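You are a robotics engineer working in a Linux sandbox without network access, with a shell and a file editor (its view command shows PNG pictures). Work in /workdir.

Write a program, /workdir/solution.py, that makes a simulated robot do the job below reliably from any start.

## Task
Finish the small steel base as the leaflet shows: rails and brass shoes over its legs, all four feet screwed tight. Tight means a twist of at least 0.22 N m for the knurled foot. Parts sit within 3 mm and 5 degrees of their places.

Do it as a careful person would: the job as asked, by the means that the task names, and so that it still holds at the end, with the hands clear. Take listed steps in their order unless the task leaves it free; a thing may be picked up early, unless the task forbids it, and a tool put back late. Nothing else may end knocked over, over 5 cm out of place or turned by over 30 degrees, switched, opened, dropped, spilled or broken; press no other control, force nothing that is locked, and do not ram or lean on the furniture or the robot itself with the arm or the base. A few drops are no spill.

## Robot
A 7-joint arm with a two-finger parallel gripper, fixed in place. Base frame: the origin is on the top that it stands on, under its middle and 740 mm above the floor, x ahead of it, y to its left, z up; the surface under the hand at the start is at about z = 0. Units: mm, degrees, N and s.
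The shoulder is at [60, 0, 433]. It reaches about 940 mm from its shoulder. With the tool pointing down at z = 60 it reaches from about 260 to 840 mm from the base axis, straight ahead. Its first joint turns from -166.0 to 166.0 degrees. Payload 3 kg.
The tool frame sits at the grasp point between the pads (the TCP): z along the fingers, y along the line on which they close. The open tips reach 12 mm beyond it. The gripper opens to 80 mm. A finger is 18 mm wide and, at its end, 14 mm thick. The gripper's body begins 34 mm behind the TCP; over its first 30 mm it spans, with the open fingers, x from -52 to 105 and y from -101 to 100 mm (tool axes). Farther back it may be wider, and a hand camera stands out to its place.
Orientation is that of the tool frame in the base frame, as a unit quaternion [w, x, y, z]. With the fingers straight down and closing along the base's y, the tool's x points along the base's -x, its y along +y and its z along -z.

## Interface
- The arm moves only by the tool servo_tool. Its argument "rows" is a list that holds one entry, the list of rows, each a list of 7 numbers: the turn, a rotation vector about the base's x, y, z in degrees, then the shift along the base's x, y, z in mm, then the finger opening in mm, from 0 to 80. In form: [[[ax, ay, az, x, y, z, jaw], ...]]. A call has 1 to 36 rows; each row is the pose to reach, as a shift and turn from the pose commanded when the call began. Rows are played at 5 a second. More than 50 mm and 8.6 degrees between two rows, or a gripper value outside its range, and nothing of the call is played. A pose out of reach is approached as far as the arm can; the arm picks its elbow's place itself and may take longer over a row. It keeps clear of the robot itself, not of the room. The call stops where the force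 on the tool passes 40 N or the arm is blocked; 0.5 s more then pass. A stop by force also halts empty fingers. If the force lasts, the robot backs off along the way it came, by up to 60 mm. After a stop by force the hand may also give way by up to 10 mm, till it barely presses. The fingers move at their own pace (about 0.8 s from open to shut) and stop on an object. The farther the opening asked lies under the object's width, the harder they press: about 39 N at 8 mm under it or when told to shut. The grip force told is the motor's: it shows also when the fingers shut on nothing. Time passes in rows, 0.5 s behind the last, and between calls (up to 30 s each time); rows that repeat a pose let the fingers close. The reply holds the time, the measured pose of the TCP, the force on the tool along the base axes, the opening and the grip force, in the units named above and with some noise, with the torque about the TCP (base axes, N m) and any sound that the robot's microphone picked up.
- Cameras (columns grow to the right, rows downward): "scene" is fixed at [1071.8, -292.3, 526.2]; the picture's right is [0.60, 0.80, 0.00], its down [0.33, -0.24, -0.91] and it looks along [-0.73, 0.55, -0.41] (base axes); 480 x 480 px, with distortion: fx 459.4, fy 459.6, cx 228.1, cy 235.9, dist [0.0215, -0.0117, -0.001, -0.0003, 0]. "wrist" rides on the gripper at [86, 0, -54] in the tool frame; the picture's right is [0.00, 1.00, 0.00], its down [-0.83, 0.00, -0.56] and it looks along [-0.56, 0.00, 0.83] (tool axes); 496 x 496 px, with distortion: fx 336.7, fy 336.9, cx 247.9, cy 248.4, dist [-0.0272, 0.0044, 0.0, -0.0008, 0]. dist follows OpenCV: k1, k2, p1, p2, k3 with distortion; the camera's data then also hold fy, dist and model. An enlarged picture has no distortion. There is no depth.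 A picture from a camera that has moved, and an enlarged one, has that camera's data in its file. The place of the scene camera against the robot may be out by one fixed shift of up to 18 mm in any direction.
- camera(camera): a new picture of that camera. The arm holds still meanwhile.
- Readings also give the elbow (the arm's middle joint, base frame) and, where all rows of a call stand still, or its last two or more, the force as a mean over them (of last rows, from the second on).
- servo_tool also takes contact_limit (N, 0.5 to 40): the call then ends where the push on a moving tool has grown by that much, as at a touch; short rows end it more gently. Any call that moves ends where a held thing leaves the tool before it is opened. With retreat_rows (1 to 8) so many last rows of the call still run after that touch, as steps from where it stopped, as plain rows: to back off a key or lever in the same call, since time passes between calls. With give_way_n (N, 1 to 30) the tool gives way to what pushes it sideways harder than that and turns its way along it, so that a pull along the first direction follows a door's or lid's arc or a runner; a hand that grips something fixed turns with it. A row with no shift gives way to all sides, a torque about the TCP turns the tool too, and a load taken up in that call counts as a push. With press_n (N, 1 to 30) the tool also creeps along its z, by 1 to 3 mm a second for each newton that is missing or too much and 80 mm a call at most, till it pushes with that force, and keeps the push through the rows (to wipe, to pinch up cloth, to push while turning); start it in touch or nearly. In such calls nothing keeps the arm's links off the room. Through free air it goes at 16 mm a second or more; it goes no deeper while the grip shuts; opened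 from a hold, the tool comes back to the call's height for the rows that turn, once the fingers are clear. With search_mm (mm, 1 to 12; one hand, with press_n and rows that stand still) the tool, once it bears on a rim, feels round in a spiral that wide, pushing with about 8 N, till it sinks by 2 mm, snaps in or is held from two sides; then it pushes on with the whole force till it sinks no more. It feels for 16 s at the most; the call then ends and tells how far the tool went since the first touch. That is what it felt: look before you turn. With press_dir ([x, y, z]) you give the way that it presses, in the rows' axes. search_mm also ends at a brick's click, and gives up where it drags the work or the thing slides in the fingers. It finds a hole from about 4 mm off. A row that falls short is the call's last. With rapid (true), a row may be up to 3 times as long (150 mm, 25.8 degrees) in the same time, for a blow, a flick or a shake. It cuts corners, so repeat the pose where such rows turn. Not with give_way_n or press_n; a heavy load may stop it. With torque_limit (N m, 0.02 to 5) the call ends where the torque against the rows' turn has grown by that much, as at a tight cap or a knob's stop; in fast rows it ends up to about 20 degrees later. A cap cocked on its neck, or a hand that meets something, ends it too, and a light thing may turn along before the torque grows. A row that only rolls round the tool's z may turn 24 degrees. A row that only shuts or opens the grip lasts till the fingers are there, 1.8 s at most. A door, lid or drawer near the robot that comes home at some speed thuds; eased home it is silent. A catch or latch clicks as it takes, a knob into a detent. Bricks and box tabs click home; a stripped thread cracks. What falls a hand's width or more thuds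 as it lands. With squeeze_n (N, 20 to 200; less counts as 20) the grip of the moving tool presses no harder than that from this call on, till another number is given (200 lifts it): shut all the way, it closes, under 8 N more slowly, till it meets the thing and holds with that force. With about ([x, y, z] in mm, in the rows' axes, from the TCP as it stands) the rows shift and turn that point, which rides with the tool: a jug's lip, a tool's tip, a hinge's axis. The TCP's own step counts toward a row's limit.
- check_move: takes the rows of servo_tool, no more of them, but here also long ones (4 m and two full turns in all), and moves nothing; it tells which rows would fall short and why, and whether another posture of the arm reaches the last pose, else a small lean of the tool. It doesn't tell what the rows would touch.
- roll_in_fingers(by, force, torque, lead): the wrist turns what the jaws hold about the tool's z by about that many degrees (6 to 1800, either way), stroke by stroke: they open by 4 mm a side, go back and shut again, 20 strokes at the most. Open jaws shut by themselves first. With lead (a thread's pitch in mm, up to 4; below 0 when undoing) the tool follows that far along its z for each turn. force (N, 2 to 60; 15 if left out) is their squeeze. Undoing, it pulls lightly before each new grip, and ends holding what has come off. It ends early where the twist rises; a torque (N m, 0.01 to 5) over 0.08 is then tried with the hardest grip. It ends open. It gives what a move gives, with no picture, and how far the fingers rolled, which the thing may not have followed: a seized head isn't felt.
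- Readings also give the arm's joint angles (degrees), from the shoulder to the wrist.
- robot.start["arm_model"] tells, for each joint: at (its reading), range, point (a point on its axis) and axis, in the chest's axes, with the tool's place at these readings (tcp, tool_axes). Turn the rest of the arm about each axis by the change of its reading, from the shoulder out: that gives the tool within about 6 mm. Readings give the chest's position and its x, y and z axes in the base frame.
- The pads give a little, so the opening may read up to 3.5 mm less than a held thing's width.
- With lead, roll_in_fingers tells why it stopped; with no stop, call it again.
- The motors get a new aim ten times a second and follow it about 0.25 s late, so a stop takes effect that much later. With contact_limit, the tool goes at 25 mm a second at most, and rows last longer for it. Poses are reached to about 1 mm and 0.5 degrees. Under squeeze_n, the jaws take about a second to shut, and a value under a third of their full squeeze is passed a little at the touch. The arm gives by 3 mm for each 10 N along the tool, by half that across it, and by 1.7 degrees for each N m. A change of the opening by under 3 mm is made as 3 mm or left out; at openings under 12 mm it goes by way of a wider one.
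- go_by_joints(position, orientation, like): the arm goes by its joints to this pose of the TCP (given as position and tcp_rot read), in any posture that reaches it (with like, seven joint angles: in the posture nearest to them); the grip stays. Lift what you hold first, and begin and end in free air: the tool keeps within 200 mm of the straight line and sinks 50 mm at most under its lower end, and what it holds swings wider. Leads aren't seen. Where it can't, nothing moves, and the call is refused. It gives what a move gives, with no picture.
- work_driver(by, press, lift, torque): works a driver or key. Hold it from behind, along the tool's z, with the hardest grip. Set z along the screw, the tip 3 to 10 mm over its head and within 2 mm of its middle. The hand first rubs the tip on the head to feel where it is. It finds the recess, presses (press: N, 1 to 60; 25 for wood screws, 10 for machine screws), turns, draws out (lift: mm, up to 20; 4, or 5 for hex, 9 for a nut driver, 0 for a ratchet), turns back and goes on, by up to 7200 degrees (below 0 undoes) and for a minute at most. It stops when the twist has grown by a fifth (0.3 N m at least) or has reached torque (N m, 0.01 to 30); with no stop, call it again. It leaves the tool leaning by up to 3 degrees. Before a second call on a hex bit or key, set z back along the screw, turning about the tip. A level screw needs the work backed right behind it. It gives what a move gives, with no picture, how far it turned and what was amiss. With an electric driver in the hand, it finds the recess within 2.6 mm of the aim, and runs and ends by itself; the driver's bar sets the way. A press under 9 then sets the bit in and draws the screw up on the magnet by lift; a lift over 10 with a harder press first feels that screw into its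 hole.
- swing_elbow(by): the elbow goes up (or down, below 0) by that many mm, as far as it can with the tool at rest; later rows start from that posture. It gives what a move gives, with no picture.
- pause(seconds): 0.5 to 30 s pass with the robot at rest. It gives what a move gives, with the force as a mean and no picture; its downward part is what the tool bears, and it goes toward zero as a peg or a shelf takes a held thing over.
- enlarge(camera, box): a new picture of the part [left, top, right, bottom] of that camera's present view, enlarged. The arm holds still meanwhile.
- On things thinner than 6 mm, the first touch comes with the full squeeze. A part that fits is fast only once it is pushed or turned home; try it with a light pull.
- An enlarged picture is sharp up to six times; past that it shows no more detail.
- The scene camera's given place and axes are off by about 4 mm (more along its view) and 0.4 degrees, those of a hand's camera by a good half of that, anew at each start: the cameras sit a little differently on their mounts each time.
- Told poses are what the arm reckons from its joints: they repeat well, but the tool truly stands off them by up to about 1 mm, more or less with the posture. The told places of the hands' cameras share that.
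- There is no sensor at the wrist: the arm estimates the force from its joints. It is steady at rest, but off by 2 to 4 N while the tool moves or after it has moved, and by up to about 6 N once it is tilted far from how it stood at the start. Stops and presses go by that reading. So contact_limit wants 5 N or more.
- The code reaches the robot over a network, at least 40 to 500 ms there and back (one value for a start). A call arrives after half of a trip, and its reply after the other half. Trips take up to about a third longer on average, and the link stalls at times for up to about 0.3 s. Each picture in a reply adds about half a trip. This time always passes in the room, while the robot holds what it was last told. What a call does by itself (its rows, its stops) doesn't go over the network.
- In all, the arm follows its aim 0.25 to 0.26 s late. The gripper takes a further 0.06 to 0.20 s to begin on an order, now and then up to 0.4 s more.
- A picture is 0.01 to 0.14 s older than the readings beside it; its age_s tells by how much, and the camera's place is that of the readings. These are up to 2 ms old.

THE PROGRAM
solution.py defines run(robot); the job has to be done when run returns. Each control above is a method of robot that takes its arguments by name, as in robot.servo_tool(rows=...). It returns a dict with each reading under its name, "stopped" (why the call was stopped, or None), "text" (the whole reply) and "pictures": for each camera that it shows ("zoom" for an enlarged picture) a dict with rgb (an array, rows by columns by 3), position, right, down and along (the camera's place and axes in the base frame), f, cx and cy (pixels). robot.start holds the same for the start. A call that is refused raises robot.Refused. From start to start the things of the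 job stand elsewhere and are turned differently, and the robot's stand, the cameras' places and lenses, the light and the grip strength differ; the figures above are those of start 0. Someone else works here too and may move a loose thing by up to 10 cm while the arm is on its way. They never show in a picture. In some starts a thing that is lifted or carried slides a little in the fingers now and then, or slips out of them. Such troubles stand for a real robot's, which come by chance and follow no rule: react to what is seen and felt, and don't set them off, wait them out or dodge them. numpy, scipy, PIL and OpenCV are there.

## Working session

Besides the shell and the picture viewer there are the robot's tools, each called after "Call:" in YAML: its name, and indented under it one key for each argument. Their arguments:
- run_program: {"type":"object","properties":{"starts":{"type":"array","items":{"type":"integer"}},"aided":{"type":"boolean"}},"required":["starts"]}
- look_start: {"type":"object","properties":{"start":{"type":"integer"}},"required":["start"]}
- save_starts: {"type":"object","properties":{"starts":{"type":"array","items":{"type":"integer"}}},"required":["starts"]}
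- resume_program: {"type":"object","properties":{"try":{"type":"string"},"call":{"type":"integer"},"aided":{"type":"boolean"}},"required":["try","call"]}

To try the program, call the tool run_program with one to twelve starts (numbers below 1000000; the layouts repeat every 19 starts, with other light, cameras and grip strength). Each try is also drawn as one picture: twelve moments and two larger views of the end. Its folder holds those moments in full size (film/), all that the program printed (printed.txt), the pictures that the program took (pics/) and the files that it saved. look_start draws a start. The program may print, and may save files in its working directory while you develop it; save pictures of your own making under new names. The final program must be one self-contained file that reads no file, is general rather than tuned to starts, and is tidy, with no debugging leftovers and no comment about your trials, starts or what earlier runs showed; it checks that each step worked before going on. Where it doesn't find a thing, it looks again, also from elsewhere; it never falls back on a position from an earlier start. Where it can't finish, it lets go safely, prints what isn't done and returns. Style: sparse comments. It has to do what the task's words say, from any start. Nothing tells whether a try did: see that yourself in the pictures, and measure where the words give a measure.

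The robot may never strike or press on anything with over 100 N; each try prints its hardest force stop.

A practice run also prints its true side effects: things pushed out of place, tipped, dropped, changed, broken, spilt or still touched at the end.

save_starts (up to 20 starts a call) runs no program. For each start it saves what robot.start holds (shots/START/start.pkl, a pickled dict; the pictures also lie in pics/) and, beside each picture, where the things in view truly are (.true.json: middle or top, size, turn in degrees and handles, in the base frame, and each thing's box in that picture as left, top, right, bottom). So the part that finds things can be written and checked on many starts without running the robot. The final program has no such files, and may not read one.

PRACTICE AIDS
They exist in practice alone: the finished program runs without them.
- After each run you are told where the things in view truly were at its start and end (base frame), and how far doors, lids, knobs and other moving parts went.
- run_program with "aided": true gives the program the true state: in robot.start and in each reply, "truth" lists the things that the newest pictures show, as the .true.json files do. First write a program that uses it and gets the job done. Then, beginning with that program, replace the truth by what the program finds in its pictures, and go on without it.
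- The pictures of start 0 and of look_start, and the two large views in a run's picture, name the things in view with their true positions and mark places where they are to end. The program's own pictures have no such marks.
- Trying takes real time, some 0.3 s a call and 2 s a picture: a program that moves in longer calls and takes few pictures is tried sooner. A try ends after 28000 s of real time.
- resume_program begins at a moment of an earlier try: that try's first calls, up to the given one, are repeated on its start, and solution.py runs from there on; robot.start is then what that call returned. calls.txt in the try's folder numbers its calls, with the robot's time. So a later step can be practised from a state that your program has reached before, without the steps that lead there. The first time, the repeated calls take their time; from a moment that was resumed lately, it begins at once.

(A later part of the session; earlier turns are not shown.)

View /workdir/dev/m_scene0.png

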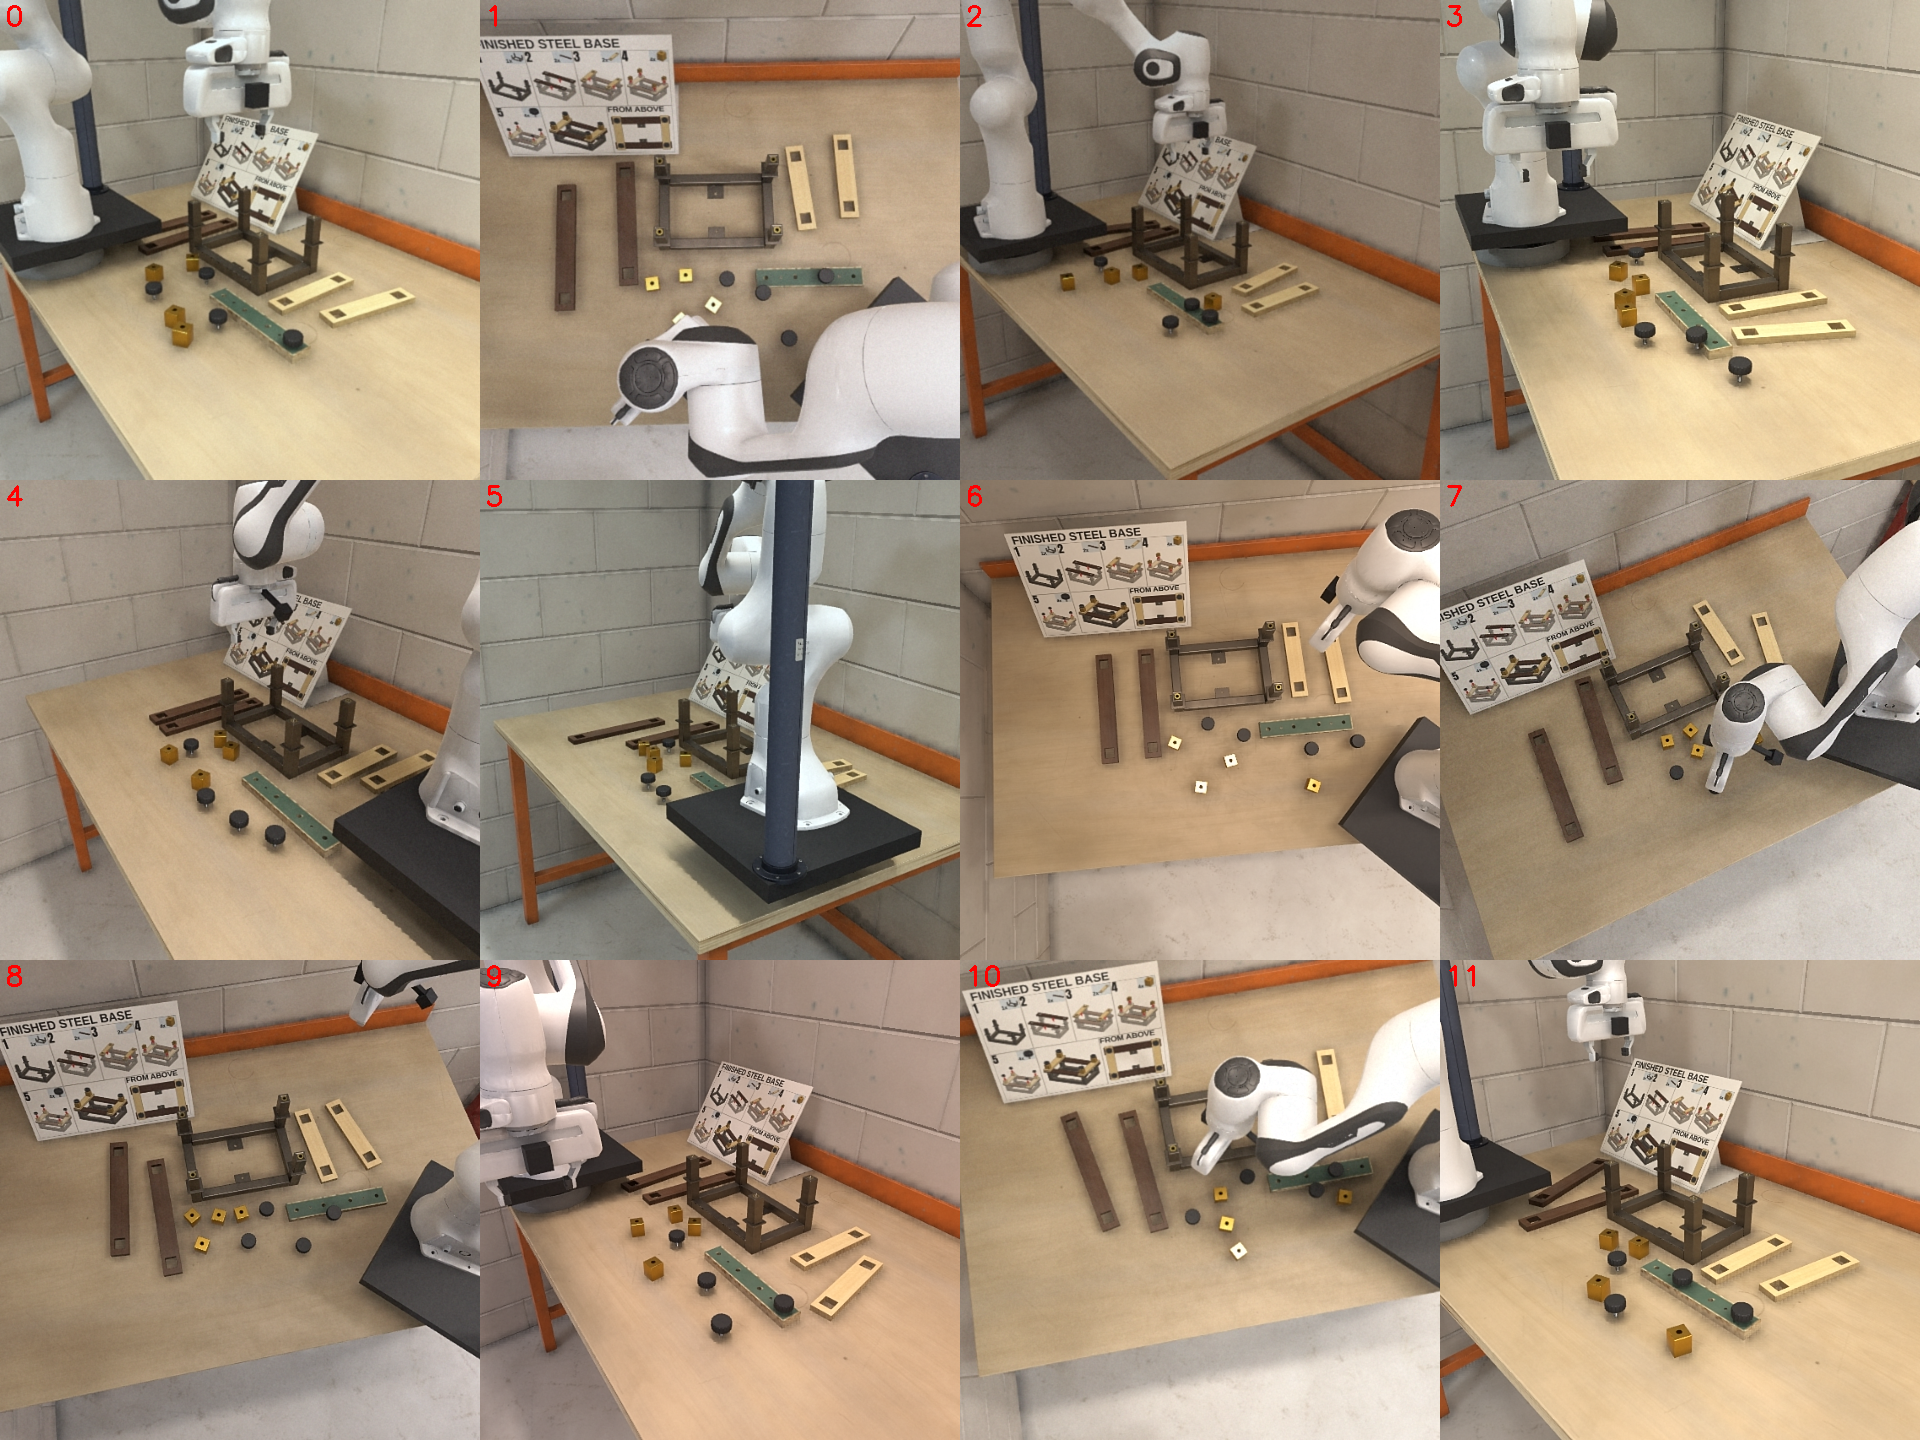

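View /workdir/dev/m_scene12.png

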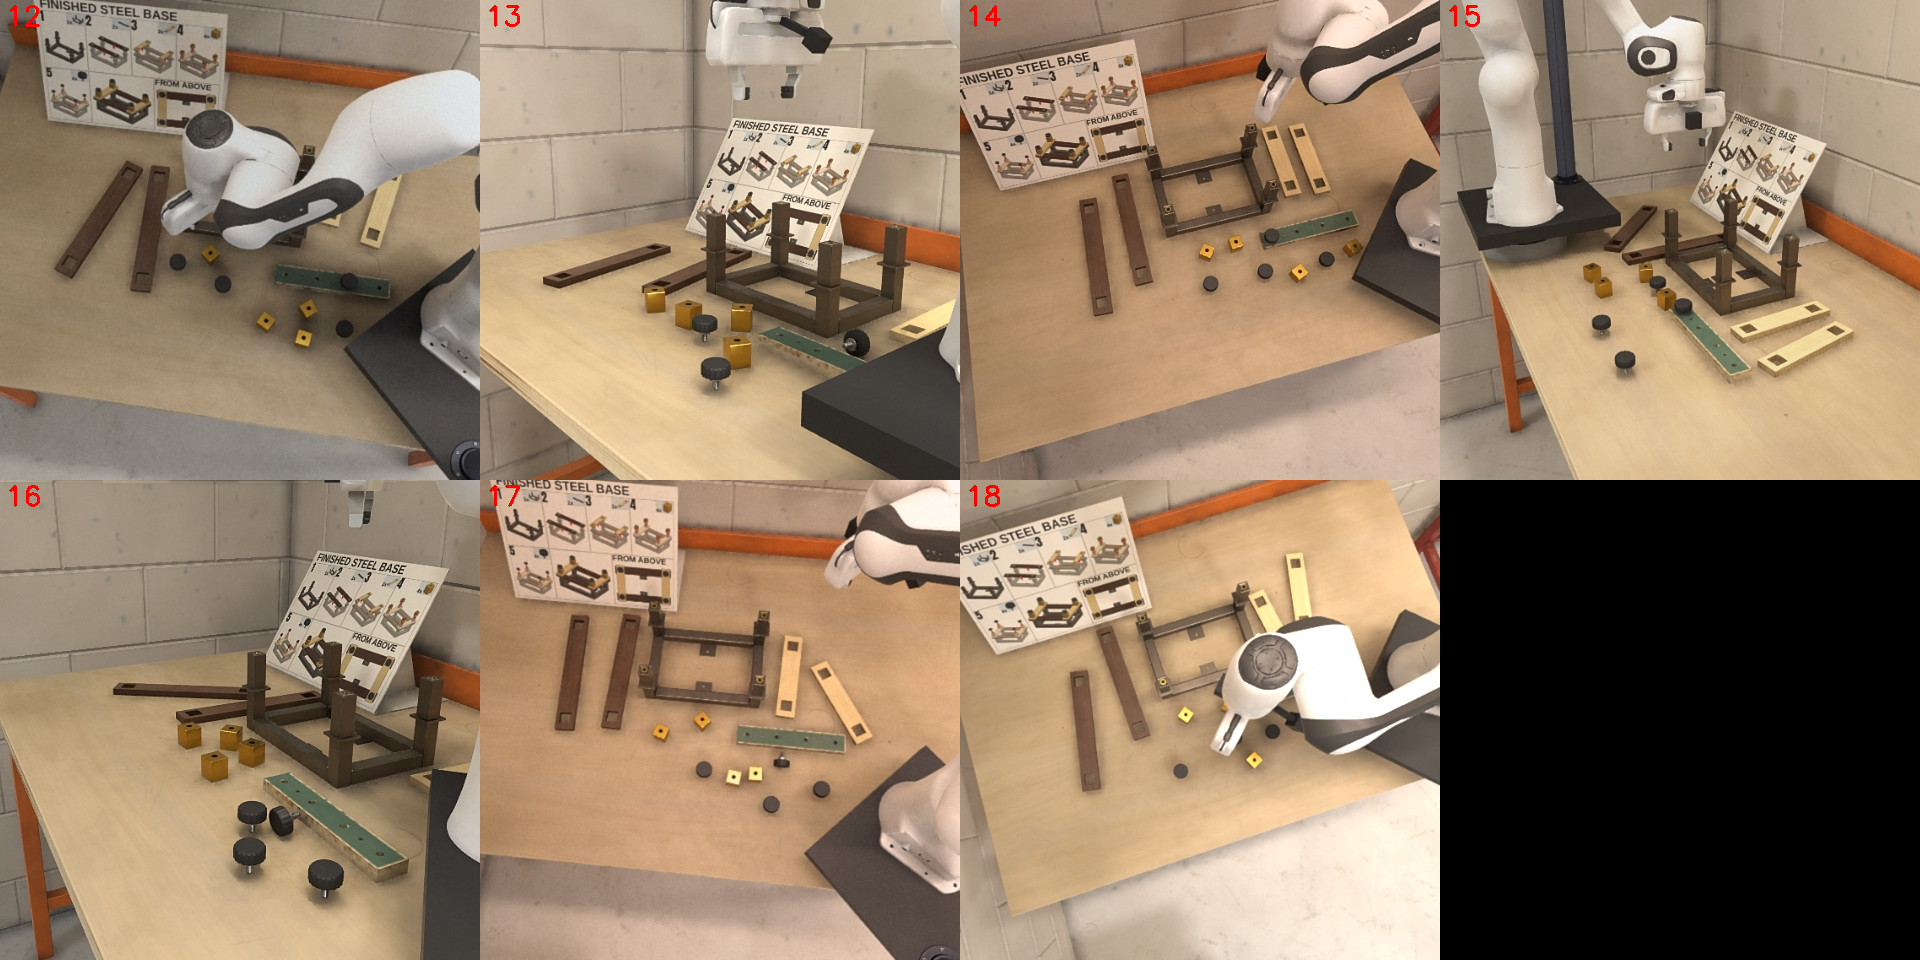

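```bash
cd /workdir; cat > solution.py <<'E'
import numpy as np, cv2, json, time
def run(robot):
    print(robot.start.keys()); print(robot.start.get('truth'))
    print([a for a in dir(robot) if not a.startswith('_')])
    for box in ([235,110,400,275],[250,130,330,210],[310,135,390,215],[220,190,300,270],[280,200,360,280],[210,190,300,280],[330,210,430,310],[310,290,410,390],[150,270,290,410]):
        r=robot.enlarge(camera='scene',box=box)
        print({k:(v if k!='pictures' else {c:{a:(b.shape if a=='rgb' else b) for a,b in p.items()} for c,p in v.items()}) for k,v in r.items() if k!='truth'})
    r=robot.servo_tool(rows=[[[0,0,0,0,0,20,80]]])
    print({k:(v if k!='pictures' else {c:{a:(b.shape if a=='rgb' else b) for a,b in p.items()} for c,p in v.items()}) for k,v in r.items()})
    r=robot.check_move(rows=[[[0,0,0,500,0,-300,80]]])
    print(r)
    r=robot.camera(camera='wrist')
    print({k:(v if k!='pictures' else {c:{a:(b.shape if a=='rgb' else b) for a,b in p.items()} for c,p in v.items()}) for k,v in r.items()})
E
```

```text
(no output)
```

Call:
run_program:
  starts: [13]
  aided: true

```text
start 13: the program ran to its end; ended at 5 s after 12 calls; force stops 0; side effects: none; picture: runs/003_start13/film.png
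truly, at the start (base frame, mm): long walnut rail middle [725.0, -145.0, 7.0], turned -74.0 degrees; long walnut rail middle [872.0, -36.0, 7.0], turned 102.0 degrees; short maple rail middle [290.0, -262.0, 7.0], turned -87.0 degrees; brass leg shoe middle [385.0, 75.0, 17.0], turned -114.0 degrees; brass leg shoe middle [621.0, 39.0, 17.0], turned -117.0 degrees; brass leg shoe middle [533.0, 39.0, 17.0], turned 100.0 degrees; brass leg shoe middle [472.0, -15.0, 17.0], turned 41.0 degrees; knurled foot middle [470.0, 60.0, 18.0], turned 32.0 degrees; knurled foot middle [350.0, 142.0, 18.0], turned -11.0 degrees; knurled foot middle [302.0, -61.0, 18.0], turned 180.0 degrees; small steel base middle [500.0, -175.0, 70.0], turned 180.0 degrees
truly, at the end (base frame, mm): long walnut rail middle [725.0, -145.0, 7.0], turned -74.0 degrees; long walnut rail middle [872.0, -36.0, 7.0], turned 102.0 degrees; short maple rail middle [290.0, -262.0, 7.0], turned -87.0 degrees; brass leg shoe middle [385.0, 75.0, 17.0], turned -114.0 degrees; brass leg shoe middle [621.0, 39.0, 17.0], turned -117.0 degrees; brass leg shoe middle [533.0, 39.0, 17.0], turned 100.0 degrees; brass leg shoe middle [472.0, -15.0, 17.0], turned 41.0 degrees; knurled foot middle [470.0, 60.0, 18.0], turned 32.0 degrees; knurled foot middle [350.0, 142.0, 18.0], turned -11.0 degrees; knurled foot middle [302.0, -61.0, 18.0], turned 180.0 degrees; small steel base middle [500.0, -175.0, 70.0], turned 180.0 degrees
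 36.0, 35.0], 'yaw': 32.0, 'tilt': 0, 'foot_top_z': [0.0, 35.0]}, {'name': 'knurled foot', 'centre': [350.0, 142.0, 18.0], 'size': [36.0, 36.0, 35.0], 'yaw': -11.0, 'tilt': 0, 'foot_top_z': [0.0, 35.0]}, {'name': 'knurled foot', 'centre': [302.0, -61.0, 18.0], 'size': [36.0, 36.0, 35.0], 'yaw': 180.0, 'tilt': 96, 'foot_top_z': [-4.0, 40.0]}, {'name': 'small steel base', 'centre': [500.0, -175.0, 70.0], 'size': [288.0, 198.0, 140.0], 'yaw': 180.0, 'tilt': 0, 'foot_top_z': [0.0, 140.0]}], 'pictures': {}}
{'stopped': None, 'text': 'taken', 'taken': '', 'truth': [{'name': 'long walnut rail', 'centre': [725.0, -145.0, 7.0], 'size': [306.0, 44.0, 14.0], 'yaw': -74.0, 'tilt': 0, 'foot_top_z': [0.0, 14.0]}, {'name': 'long walnut rail', 'centre': [872.0, -36.0, 7.0], 'size': [306.0, 44.0, 14.0], 'yaw': 102.0, 'tilt': 0, 'foot_top_z': [0.0, 14.0]}, {'name': 'short maple rail', 'centre': [290.0, -262.0, 7.0], 'size': [216.0, 44.0, 14.0], 'yaw': -87.0, 'tilt': 0, 'foot_top_z': [0.0, 14.0]}, {'name': 'brass leg shoe', 'centre': [385.0, 75.0, 17.0], 'size': [30.0, 30.0, 34.0], 'yaw': -114.0, 'tilt': 0, 'foot_top_z': [0.0, 35.0]}, {'name': 'brass leg shoe', 'centre': [621.0, 39.0, 17.0], 'size': [30.0, 30.0, 34.0], 'yaw': -117.0, 'tilt': 0, 'foot_top_z': [0.0, 35.0]}, {'name': 'brass leg shoe', 'centre': [533.0, 39.0, 17.0], 'size': [30.0, 30.0, 34.0], 'yaw': 100.0, 'tilt': 0, 'foot_top_z': [0.0, 35.0]}, {'name': 'brass leg shoe', 'centre': [472.0, -15.0, 17.0], 'size': [30.0, 30.0, 34.0], 'yaw': 41.0, 'tilt': 0, 'foot_top_z': [0.0, 35.0]}, {'name': 'knurled foot', 'centre': [470.0, 60.0, 18.0], 'size': [36.0, 36.0, 35.0], 'yaw': 32.0, 'tilt': 0, 'foot_top_z': [0.0, 35.0]}, {'name': 'knurled foot', 'centre': [350.0, 142.0, 18.0], 'size': [36.0, 36.0, 35.0], 'yaw': -11.0, 'tilt': 0, 'foot_top_z':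 [0.0, 35.0]}, {'name': 'knurled foot', 'centre': [302.0, -61.0, 18.0], 'size': [36.0, 36.0, 35.0], 'yaw': 180.0, 'tilt': 96, 'foot_top_z': [-4.0, 40.0]}, {'name': 'small steel base', 'centre': [500.0, -175.0, 70.0], 'size': [288.0, 198.0, 140.0], 'yaw': 180.0, 'tilt': 0, 'foot_top_z': [0.0, 140.0]}], 'pictures': {'wrist': {'position': array([396. , -64.2, 424.7]), 'right': array([4.e-04, 1.e+00, 2.e-04]), 'down': array([ 8.265e-01, -5.000e-04,  5.628e-01]), 'along': array([ 5.629e-01,  1.000e-04, -8.265e-01]), 'f': 336.7, 'cx': 247.9, 'cy': 248.4, 'fy': 336.9, 'dist': array([-0.0272,  0.0044,  0.    , -0.0008,  0.    ]), 'model': 'radial', 'age_s': 0.111, 'rgb': (496, 496, 3)}}}
```

```bash
cd /workdir; ls -R runs/003_start13; cat runs/003_start13/calls.txt; sed -e "s/'truth': \[[^]]*\]//" runs/003_start13/printed.txt | cut -c1-900 | awk 'NR<5||NR>11'; cd runs/003_start13/pics; python3 -c "
import cv2,glob,numpy as np
f=sorted(glob.glob('*zoom*.png'));ims=[cv2.resize(cv2.imread(x),(600,600)) for x in f]
print([cv2.imread(x).shape for x in f])
cv2.imwrite('/workdir/dev/a.png',np.vstack([np.hstack(ims[i:i+3]) for i in (0,3,6)]))"
```

```text
runs/003_start13:
calls.txt
film
film.png
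pics
printed.txt
solution.py

runs/003_start13/film:
00_0s.png
01_0s.png
02_0s.png
03_0s.png
04_0s.png
05_0s.png
06_5s.png
07_5s.png
08_5s.png
09_5s.png
10_5s.png
11_5s.png

runs/003_start13/pics:
000_scene.json
000_scene.png
000_wrist.json
000_wrist.png
001_zoom.json
001_zoom.png
002_zoom.json
002_zoom.png
003_zoom.json
003_zoom.png
004_zoom.json
004_zoom.png
005_zoom.json
005_zoom.png
006_zoom.json
006_zoom.png
007_zoom.json
007_zoom.png
008_zoom.json
008_zoom.png
009_zoom.json
009_zoom.png
012_wrist.json
012_wrist.png
1 0.1 s enlarge
2 0.6 s enlarge
3 0.9 s enlarge
4 1.3 s enlarge
5 1.7 s enlarge
6 2.1 s enlarge
7 2.5 s enlarge
8 2.9 s enlarge
9 3.3 s enlarge
10 4.4 s servo_tool
11 4.7 s check_move
12 5.0 s camera
dict_keys(['stopped', 'text', 't', 'position', 'tcp_rot', 'wrist_force', 'moment', 'opening', 'finger_force', 'joint angles', 'elbow', 'chest position', 'chest axes', 'truth', 'pictures', 'arm_model'])
[{'name': 'long walnut rail', 'centre': [725.0, -145.0, 7.0], 'size': [306.0, 44.0, 14.0], 'yaw': -74.0, 'tilt': 0, 'foot_top_z': [0.0, 14.0]}, {'name': 'long walnut rail', 'centre': [872.0, -36.0, 7.0], 'size': [306.0, 44.0, 14.0], 'yaw': 102.0, 'tilt': 0, 'foot_top_z': [0.0, 14.0]}, {'name': 'short maple rail', 'centre': [290.0, -262.0, 7.0], 'size': [216.0, 44.0, 14.0], 'yaw': -87.0, 'tilt': 0, 'foot_top_z': [0.0, 14.0]}, {'name': 'brass leg shoe', 'centre': [385.0, 75.0, 17.0], 'size': [30.0, 30.0, 34.0], 'yaw': -114.0, 'tilt': 0, 'foot_top_z': [0.0, 35.0]}, {'name': 'brass leg shoe', 'centre': [621.0, 39.0, 17.0], 'size': [30.0, 30.0, 34.0], 'yaw': -117.0, 'tilt': 0, 'foot_top_z': [0.0, 35.0]}, {'name': 'brass leg shoe', 'centre': [533.0, 39.0, 17.0], 'size': [30.0, 30.0, 34.0], 'yaw': 100.0, 'tilt': 0, 'foot_top_z': [0.0, 35.0]}, {'name': 'brass leg shoe',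 'centre': [472.0, -15.0, 
['Refused', 'start']
{'stopped': None, 'text': '2.91 times; it has an f, cx and cy of its own', '2.91 times; it has an f, cx and cy of its own': '', 'pictures': {'zoom': {'position': array([-208.5,  629.1,  376. ]), 'right': array([-0.6439, -0.7651,  0.    ]), 'down': array([-0.1839,  0.1548, -0.9707]), 'along': array([ 0.7427, -0.625 , -0.2404]), 'f': 1915.5, 'cx': -20.2, 'cy': 366.0, 'age_s': 0.093, 'rgb': (480, 480, 3)}}}
{'stopped': None, 'text': '3.43 times; it has an f, cx and cy of its own', '3.43 times; it has an f, cx and cy of its own': '', 'pictures': {'zoom': {'position': array([-208.5,  629.1,  376. ]), 'right': array([-0.6439, -0.7651,  0.    ]), 'down': array([-0.1839,  0.1548, -0.9707]), 'along': array([ 0.7427, -0.625 , -0.2404]), 'f': 2255.5, 'cx': 267.7, 'cy': -116.7, 'age_s': 0.118, 'rgb': (480, 480, 3)}}}
{'stopped': None, 'text': "t: 4.4\nposition: [480.8, -64.4, 370.8]\ntcp_rot: [0.001, 0.0, 1.0, 0.0]\nwrist_force: [0.7, 0.1, -2.2]\nmoment: [0.08, 0.06, -0.23]\nopening: 80.0\nfinger_force: 0.0\njoint angles: [-1.6, -16.6, -7.0, 146.2, -2.6, 50.3, -6.7]\nelbow: [47.9, -9.9, 758.9]\njoints allow a turn about the tool's z of: [130.0, -240.0]\nchest position: [0.0, 0.1, 433.0]\nchest axes: [[1.0, 0.0, 0.0], [0.0, 1.0, 0.0], [0.0, 0.0, 1.0]]", 't': 4.4, 'position': [480.8, -64.4, 370.8], 'tcp_rot': [0.001, 0.0, 1.0, 0.0], 'wrist_force': [0.7, 0.1, -2.2], 'moment': [0.08, 0.06, -0.23], 'opening': 80.0, 'finger_force': 0.0, 'joint angles': [-1.6, -16.6, -7.0, 146.2, -2.6, 50.3, -6.7], 'elbow': [47.9, -9.9, 758.9], "joints allow a turn about the tool's z of": [130.0, -240.0], 'chest position': [0.0, 0.1, 433.0], 'chest axes': [[1.0, 0.0, 0.0], [0.0, 1.0, 0.0], [0.0, 0.0, 1.0]], , 'size': [306.0
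{'stopped': None, 'text': 'would fall short: row 1 (row 1: the arm is stretched; short by 141.0 mm and 0.0 degrees; no clear posture reaches the last pose from here)', 'would fall short': 'row 1 (row 1: the arm is stretched; short by 141.0 mm and 0.0 degrees; no clear posture reaches the last pose from here)', , 'size': [306.0, 44.0, 14.0], 'yaw': -74.0, 'tilt': 0, 'foot_top_z': [0.0, 14.0]}, {'name': 'long walnut rail', 'centre': [872.0, -36.0, 7.0], 'size': [306.0, 44.0, 14.0], 'yaw': 102.0, 'tilt': 0, 'foot_top_z': [0.0, 14.0]}, {'name': 'short maple rail', 'centre': [290.0, -262.0, 7.0], 'size': [216.0, 44.0, 14.0], 'yaw': -87.0, 'tilt': 0, 'foot_top_z': [0.0, 14.0]}, {'name': 'brass leg shoe', 'centre': [385.0, 75.0, 17.0], 'size': [30.0, 30.0, 34.0], 'yaw': -114.0, 'tilt': 0, 'foot_top_z': [0.0, 35.0]}, {'name': 'brass leg shoe', 'centre': [621.0, 39.0, 17.0], 'size': [30.0, 30.0, 
{'stopped': None, 'text': 'taken', 'taken': '', , 'size': [306.0, 44.0, 14.0], 'yaw': -74.0, 'tilt': 0, 'foot_top_z': [0.0, 14.0]}, {'name': 'long walnut rail', 'centre': [872.0, -36.0, 7.0], 'size': [306.0, 44.0, 14.0], 'yaw': 102.0, 'tilt': 0, 'foot_top_z': [0.0, 14.0]}, {'name': 'short maple rail', 'centre': [290.0, -262.0, 7.0], 'size': [216.0, 44.0, 14.0], 'yaw': -87.0, 'tilt': 0, 'foot_top_z': [0.0, 14.0]}, {'name': 'brass leg shoe', 'centre': [385.0, 75.0, 17.0], 'size': [30.0, 30.0, 34.0], 'yaw': -114.0, 'tilt': 0, 'foot_top_z': [0.0, 35.0]}, {'name': 'brass leg shoe', 'centre': [621.0, 39.0, 17.0], 'size': [30.0, 30.0, 34.0], 'yaw': -117.0, 'tilt': 0, 'foot_top_z': [0.0, 35.0]}, {'name': 'brass leg shoe', 'centre': [533.0, 39.0, 17.0], 'size': [30.0, 30.0, 34.0], 'yaw': 100.0, 'tilt': 0, 'foot_top_z': [0.0, 35.0]}, {'name': 'brass leg shoe', 'centre': [472.0, -15.0, 17.0], 'size
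[(480, 480, 3), (480, 480, 3), (480, 480, 3), (480, 480, 3), (480, 480, 3), (480, 480, 3), (480, 480, 3), (480, 480, 3), (480, 480, 3)]
```

View /workdir/dev/a.png

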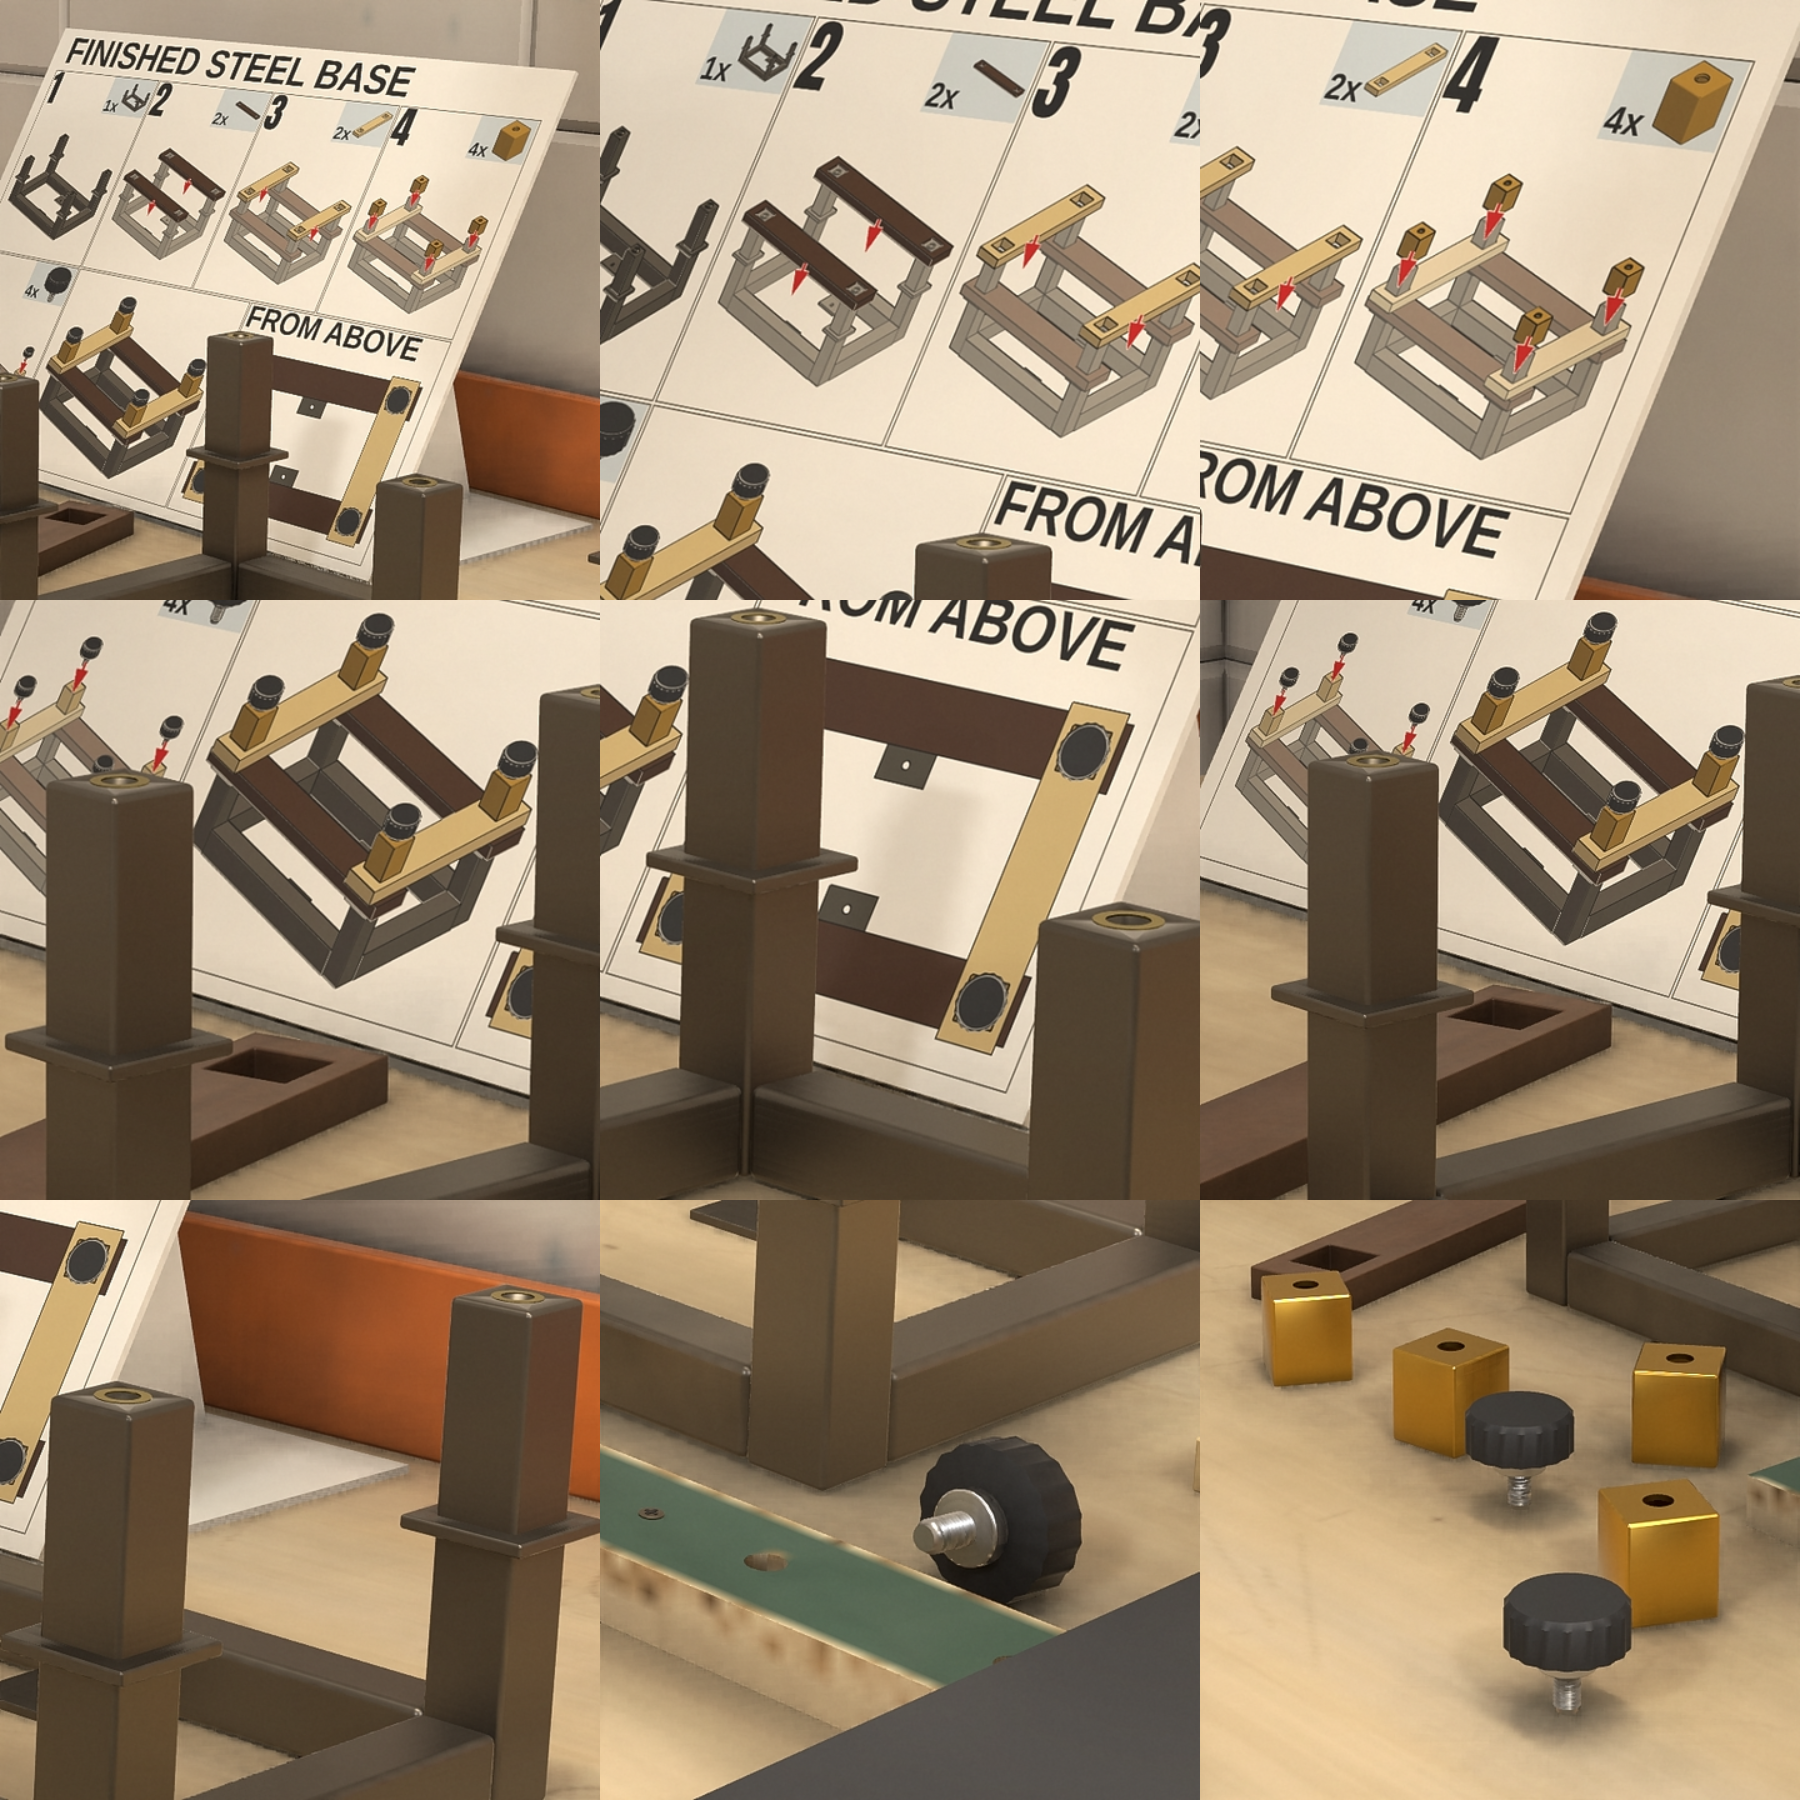

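View /workdir/runs/003_start13/film.png

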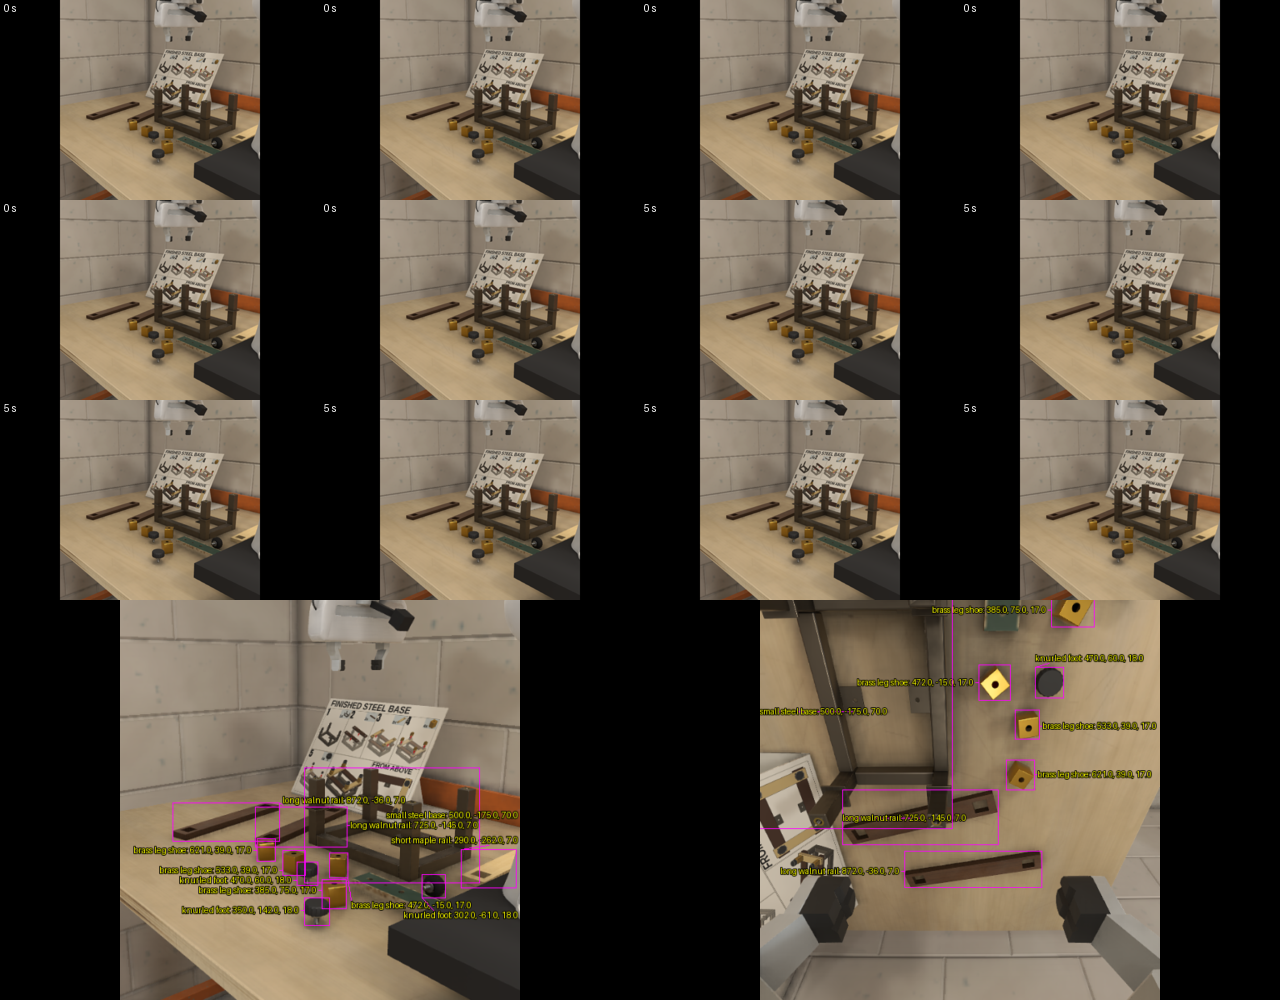

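```bash
cd /workdir; cat > dev/x0.py <<'E'
import numpy as np, cv2, json, time, pickle
from scipy.spatial.transform import Rotation as Rot
def down(yaw,tilt=0):
    return Rot.from_euler('z',yaw,degrees=True)*Rot.from_euler('y',180+tilt,degrees=True)
class A:
    def __init__(s,robot):
        s.r=robot; s.read(robot.start); s.jaw=80; s.log=[]
    def read(s,r):
        s.last=r
        s.p=np.array(r['position']); w,x,y,z=r['tcp_rot']; s.R=Rot.from_quat([x,y,z,w])
    def move(s,p,R=None,jaw=None,step=40,**kw):
        if R is None: R=s.R
        if jaw is not None: s.jaw=jaw
        d=np.array(p,float)-s.p; rv=np.degrees((R*s.R.inv()).as_rotvec())
        n=int(max(1,np.ceil(np.linalg.norm(d)/step),np.ceil(np.linalg.norm(rv)/8)))
        rows=[[*(rv*(i+1)/n),*(d*(i+1)/n),s.jaw] for i in range(n)]
        r=s.r.servo_tool(rows=[[list(map(float,x)) for x in rows]],**kw); s.read(r)
        print('move',n,'err',np.round(s.p-p,1),np.round(np.degrees((s.R*R.inv()).as_rotvec()),2),r['joint angles'],r['wrist_force'],r['stopped'],r['t'])
        return r
    def pic(s,box=None,cam='wrist',tag=''):
        r=s.r.camera(camera=cam) if box is None else s.r.enlarge(camera=cam,box=[int(b) for b in box])
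        p=list(r['pictures'].values())[0]
        s.log.append(dict(p,tag=tag,tcp=s.p.copy(),R=s.R.as_matrix(),q=s.last['joint angles']))
        return p
    def zoom(s,w,P,half,cam='wrist',tag=''):
        d=np.array(P)-w['position']; z=d@w['along']; u=w['cx']+w['f']*(d@w['right'])/z; v=w['cy']+w['f']*(d@w['down'])/z
        n=w['rgb'].shape[0]
        u=np.clip(u,half,n-half);v=np.clip(v,half,n-half)
        return s.pic([u-half,v-half,u+half,v+half],cam,tag)
    def save(s): pickle.dump(s.log,open('log.pkl','wb'))
E
cat dev/x0.py > solution.py; cat >> solution.py <<'E'
def run(robot):
    a=A(robot); sc=robot.start['pictures']['scene']
    a.move([480,100,330],down(0))
    a.zoom(sc,[480,100,400],75,'scene','hand')
    a.move([480,100,330],down(-36.8))
    a.zoom(sc,[480,100,400],75,'scene','hand')
    a.move([480,100,330],down(53.2))
    a.zoom(sc,[480,100,400],75,'scene','hand')
    a.zoom(sc,[0,0,100],70,'scene','plate')
    leg=np.array([425,295,140.])
    for yaw in (90,180,90,0,-90):
        R=down(yaw)
        for k in range(3): a.move(leg+[0,0,40],R)
        w=a.pic(tag='leg'); a.zoom(w,leg,50,tag='legz')
    for yaw,P in ((0,[503,382+80,14]),(0,[419,87,34]),(0,[478,147,35])):
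        a.move([*a.p[:2],220],down(yaw))
        R=down(yaw,34)
        c=np.array(P)+[0,0,260]
        a.move(c-R.apply([86,0,-54]),R)
        w=a.pic(tag='top'); a.zoom(w,P,42,tag='topz')
    a.save()
E
```

```text
(no output)
```

Call:
run_program:
  starts: [0]

```text
start 0: the program ran to its end; ended at 62 s after 44 calls; force stops 0; side effects: none; picture: runs/004_start0/film.png
truly, at the start (base frame, mm): long walnut rail middle [90.0, 334.0, 7.0], turned 93.0 degrees; long walnut rail middle [-6.0, 325.0, 7.0], turned 90.0 degrees; short maple rail middle [503.0, 382.0, 7.0], turned 89.0 degrees; short maple rail middle [612.0, 432.0, 7.0], turned 79.0 degrees; brass leg shoe middle [419.0, 87.0, 17.0], turned -156.0 degrees; brass leg shoe middle [246.0, 240.0, 17.0], turned -121.0 degrees; brass leg shoe middle [475.0, 70.0, 17.0], turned -56.0 degrees; brass leg shoe middle [239.0, 140.0, 17.0], turned -160.0 degrees; knurled foot middle [325.0, 226.0, 18.0], turned 120.0 degrees; knurled foot middle [478.0, 147.0, 18.0], turned -86.0 degrees; knurled foot middle [312.0, 100.0, 18.0], turned 7.0 degrees; knurled foot middle [617.0, 210.0, 22.0], turned 0.0 degrees; small steel base middle [300.0, 375.0, 70.0], turned 0.0 degrees
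truly, at the end (base frame, mm): long walnut rail middle [90.0, 334.0, 7.0], turned 93.0 degrees; long walnut rail middle [-6.0, 325.0, 7.0], turned 90.0 degrees; short maple rail middle [503.0, 382.0, 7.0], turned 89.0 degrees; short maple rail middle [612.0, 432.0, 7.0], turned 79.0 degrees; brass leg shoe middle [419.0, 87.0, 17.0], turned -156.0 degrees; brass leg shoe middle [246.0, 240.0, 17.0], turned -121.0 degrees; brass leg shoe middle [475.0, 70.0, 17.0], turned -56.0 degrees; brass leg shoe middle [239.0, 140.0, 17.0], turned -160.0 degrees; knurled foot middle [325.0, 226.0, 18.0], turned 120.0 degrees; knurled foot middle [478.0, 147.0, 18.0], turned -86.0 degrees; knurled foot middle [312.0, 100.0, 18.0], turned 7.0 degrees; knurled foot middle [617.0, 210.0, 22.0], turned 0.0 degrees; small steel base middle [300.0, 375.0, 70.0], turned 0.0 degrees
[-0.24 -0.08 -0.16] [34.7, 15.7, 3.8, 142.9, -3.4, 21.5, -48.5] [1.3, -0.7, 0.5] None 12.3
move 1 err [-1.   0.2 -1. ] [ 0.49  0.   -0.16] [34.1, 15.8, 4.4, 143.3, -2.4, 20.7, -49.4] [2.3, -0.5, 2.1] None 14.2
move 1 err [0.5 0.6 0.2] [-0.24 -0.08  0.49] [34.6, 15.8, 3.9, 142.8, -3.5, 21.5, -48.8] [0.4, -1.3, 1.0] None 15.3
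move 12 err [ 0.3 -0.3  0.5] [-0.11 -0.23  0.  ] [17.7, 16.7, 18.9, 142.7, -14.9, 22.0, -130.3] [0.5, -1.1, 0.6] None 19.9
move 1 err [ 0.2 -0.2  0.4] [ 0.34  0.23 -0.23] [17.1, 16.8, 19.5, 142.7, -14.0, 22.0, -131.0] [-0.6, -0.6, 0.8] None 21.0
move 1 err [-0.8  0.4 -0.8] [-0.46  0.11 -0.23] [18.0, 17.0, 18.8, 142.4, -15.1, 22.6, -129.8] [0.7, -0.5, 1.3] None 22.1
move 12 err [ 0.4 -0.6  0. ] [ 0.08 -0.08  0.  ] [36.1, 15.7, 2.5, 143.1, -1.9, 21.1, -49.7] [-1.1, -0.7, -0.5] None 26.6
move 1 err [-0.4  0.  -0.1] [ 0.08 -0.08  0.16] [36.1, 15.7, 2.6, 143.2, -2.0, 21.1, -49.8] [-0.4, -0.6, 0.3] None 27.8
move 1 err [ 0.4 -0.6  0.3] [-0.32  0.16  0.16] [36.1, 15.8, 2.4, 142.7, -2.2, 21.9, -49.7] [-0.1, -0.6, 0.4] None 28.9
move 12 err [ 0.   0.8 -0.1] [-0.23  0.11 -0.46] [54.5, 16.4, -13.8, 142.6, 10.1, 22.0, 32.1] [1.1, -1.2, 0.5] None 33.5
move 1 err [-0.2  0.8 -0.1] [ 0.23 -0.23  0.46] [54.1, 16.3, -13.4, 142.9, 10.4, 21.2, 31.1] [1.7, -0.7, 0.2] None 34.6
move 1 err [ 0.3 -0.5 -0.1] [-0.23  0.11 -0.11] [54.3, 16.3, -13.8, 142.7, 10.0, 22.0, 31.8] [2.6, -0.5, -0.3] None 35.7
move 12 err [ 0.  -0.1 -0.3] [ 0.    0.16 -0.16] [70.6, 18.3, -28.3, 142.1, 22.4, 23.2, 113.0] [1.0, -1.7, 0.2] None 40.2
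move 1 err [ 0.1 -0.2  0.7] [-0.32 -0.32 -0.  ] [71.2, 18.2, -28.8, 142.3, 21.5, 23.0, 113.7] [1.2, -1.8, -0.1] None 41.4
move 1 err [ 0.  -0.3 -0.2] [-0.08  0.08 -0.  ] [70.5, 18.3, -28.2, 142.2, 22.4, 23.2, 112.7] [0.5, -1.1, -0.1] None 42.5
move 12 err [-0.5  0.4  0. ] [-0.    0.34  0.46] [55.9, 9.9, -16.1, 143.3, 6.5, 27.7, 33.7] [1.0, -1.0, -1.2] None 47.0
move 6 err [-0.4 -0.2  0.5] [-0.29  0.08 -0.15] [41.8, 58.1, -6.4, 64.3, 25.1, 87.2, 29.4] [1.6, -2.0, 0.9] None 49.2
move 5 err [ 0.3  0.4 -0.6] [ 0.23 -0.23 -0.11] [59.2, 37.2, -17.5, 99.3, 14.8, 45.4, 34.8] [0.5, -1.3, -0.9] None 52.3
move 10 err [ 0.3 -0.8  0.4] [ 0.11  0.19 -0.03] [34.5, 20.7, -24.6, 129.3, 14.7, 67.0, -1.3] [0.3, 0.0, 0.5] None 55.2
move 5 err [ 0.2  0.7 -0.2] [-0.34 -0.34  0.34] [39.8, 2.1, -27.1, 154.7, 1.6, 23.2, 11.0] [1.0, -1.2, 0.4] None 58.4
move 5 err [ 0.2 -0.3  0.6] [ 0.04  0.19 -0.25] [35.7, 29.7, -22.2, 113.9, 18.9, 73.6, 2.0] [-0.4, -0.2, 1.8] None 60.3
```

```bash
cd /workdir; ls runs/004_start0; cat > dev/sheet.py <<'E'
import sys,glob,cv2,numpy as np,os
def sheet(files,out='/workdir/dev/a.png',cols=4,size=480):
    ims=[]
    for f in files:
        im=cv2.resize(cv2.imread(f),(size,size),interpolation=cv2.INTER_AREA)
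        cv2.putText(im,os.path.basename(f)[:-4],(4,16),0,0.5,(0,0,255),1); ims.append(im)
    while len(ims)%cols: ims.append(ims[0]*0)
    cv2.imwrite(out,np.vstack([np.hstack(ims[i:i+cols]) for i in range(0,len(ims),cols)]))
if __name__=='__main__':
    d=sys.argv[1]; a,b=int(sys.argv[2]),int(sys.argv[3])
    cols=int(sys.argv[4]) if len(sys.argv)>4 else 4
    size=int(sys.argv[5]) if len(sys.argv)>5 else 400
    fs=[f for f in sorted(glob.glob(d+'/pics/*.png'),key=lambda f:int(os.path.basename(f).split('_')[0])) if a<=int(os.path.basename(f).split('_')[0])<=b]
    print(len(fs)); sheet(fs,cols=cols,size=size)
E
python3 dev/sheet.py runs/004_start0 1 99 5 400
```

```text
calls.txt
film
film.png
log.pkl
pics
printed.txt
solution.py
20
```

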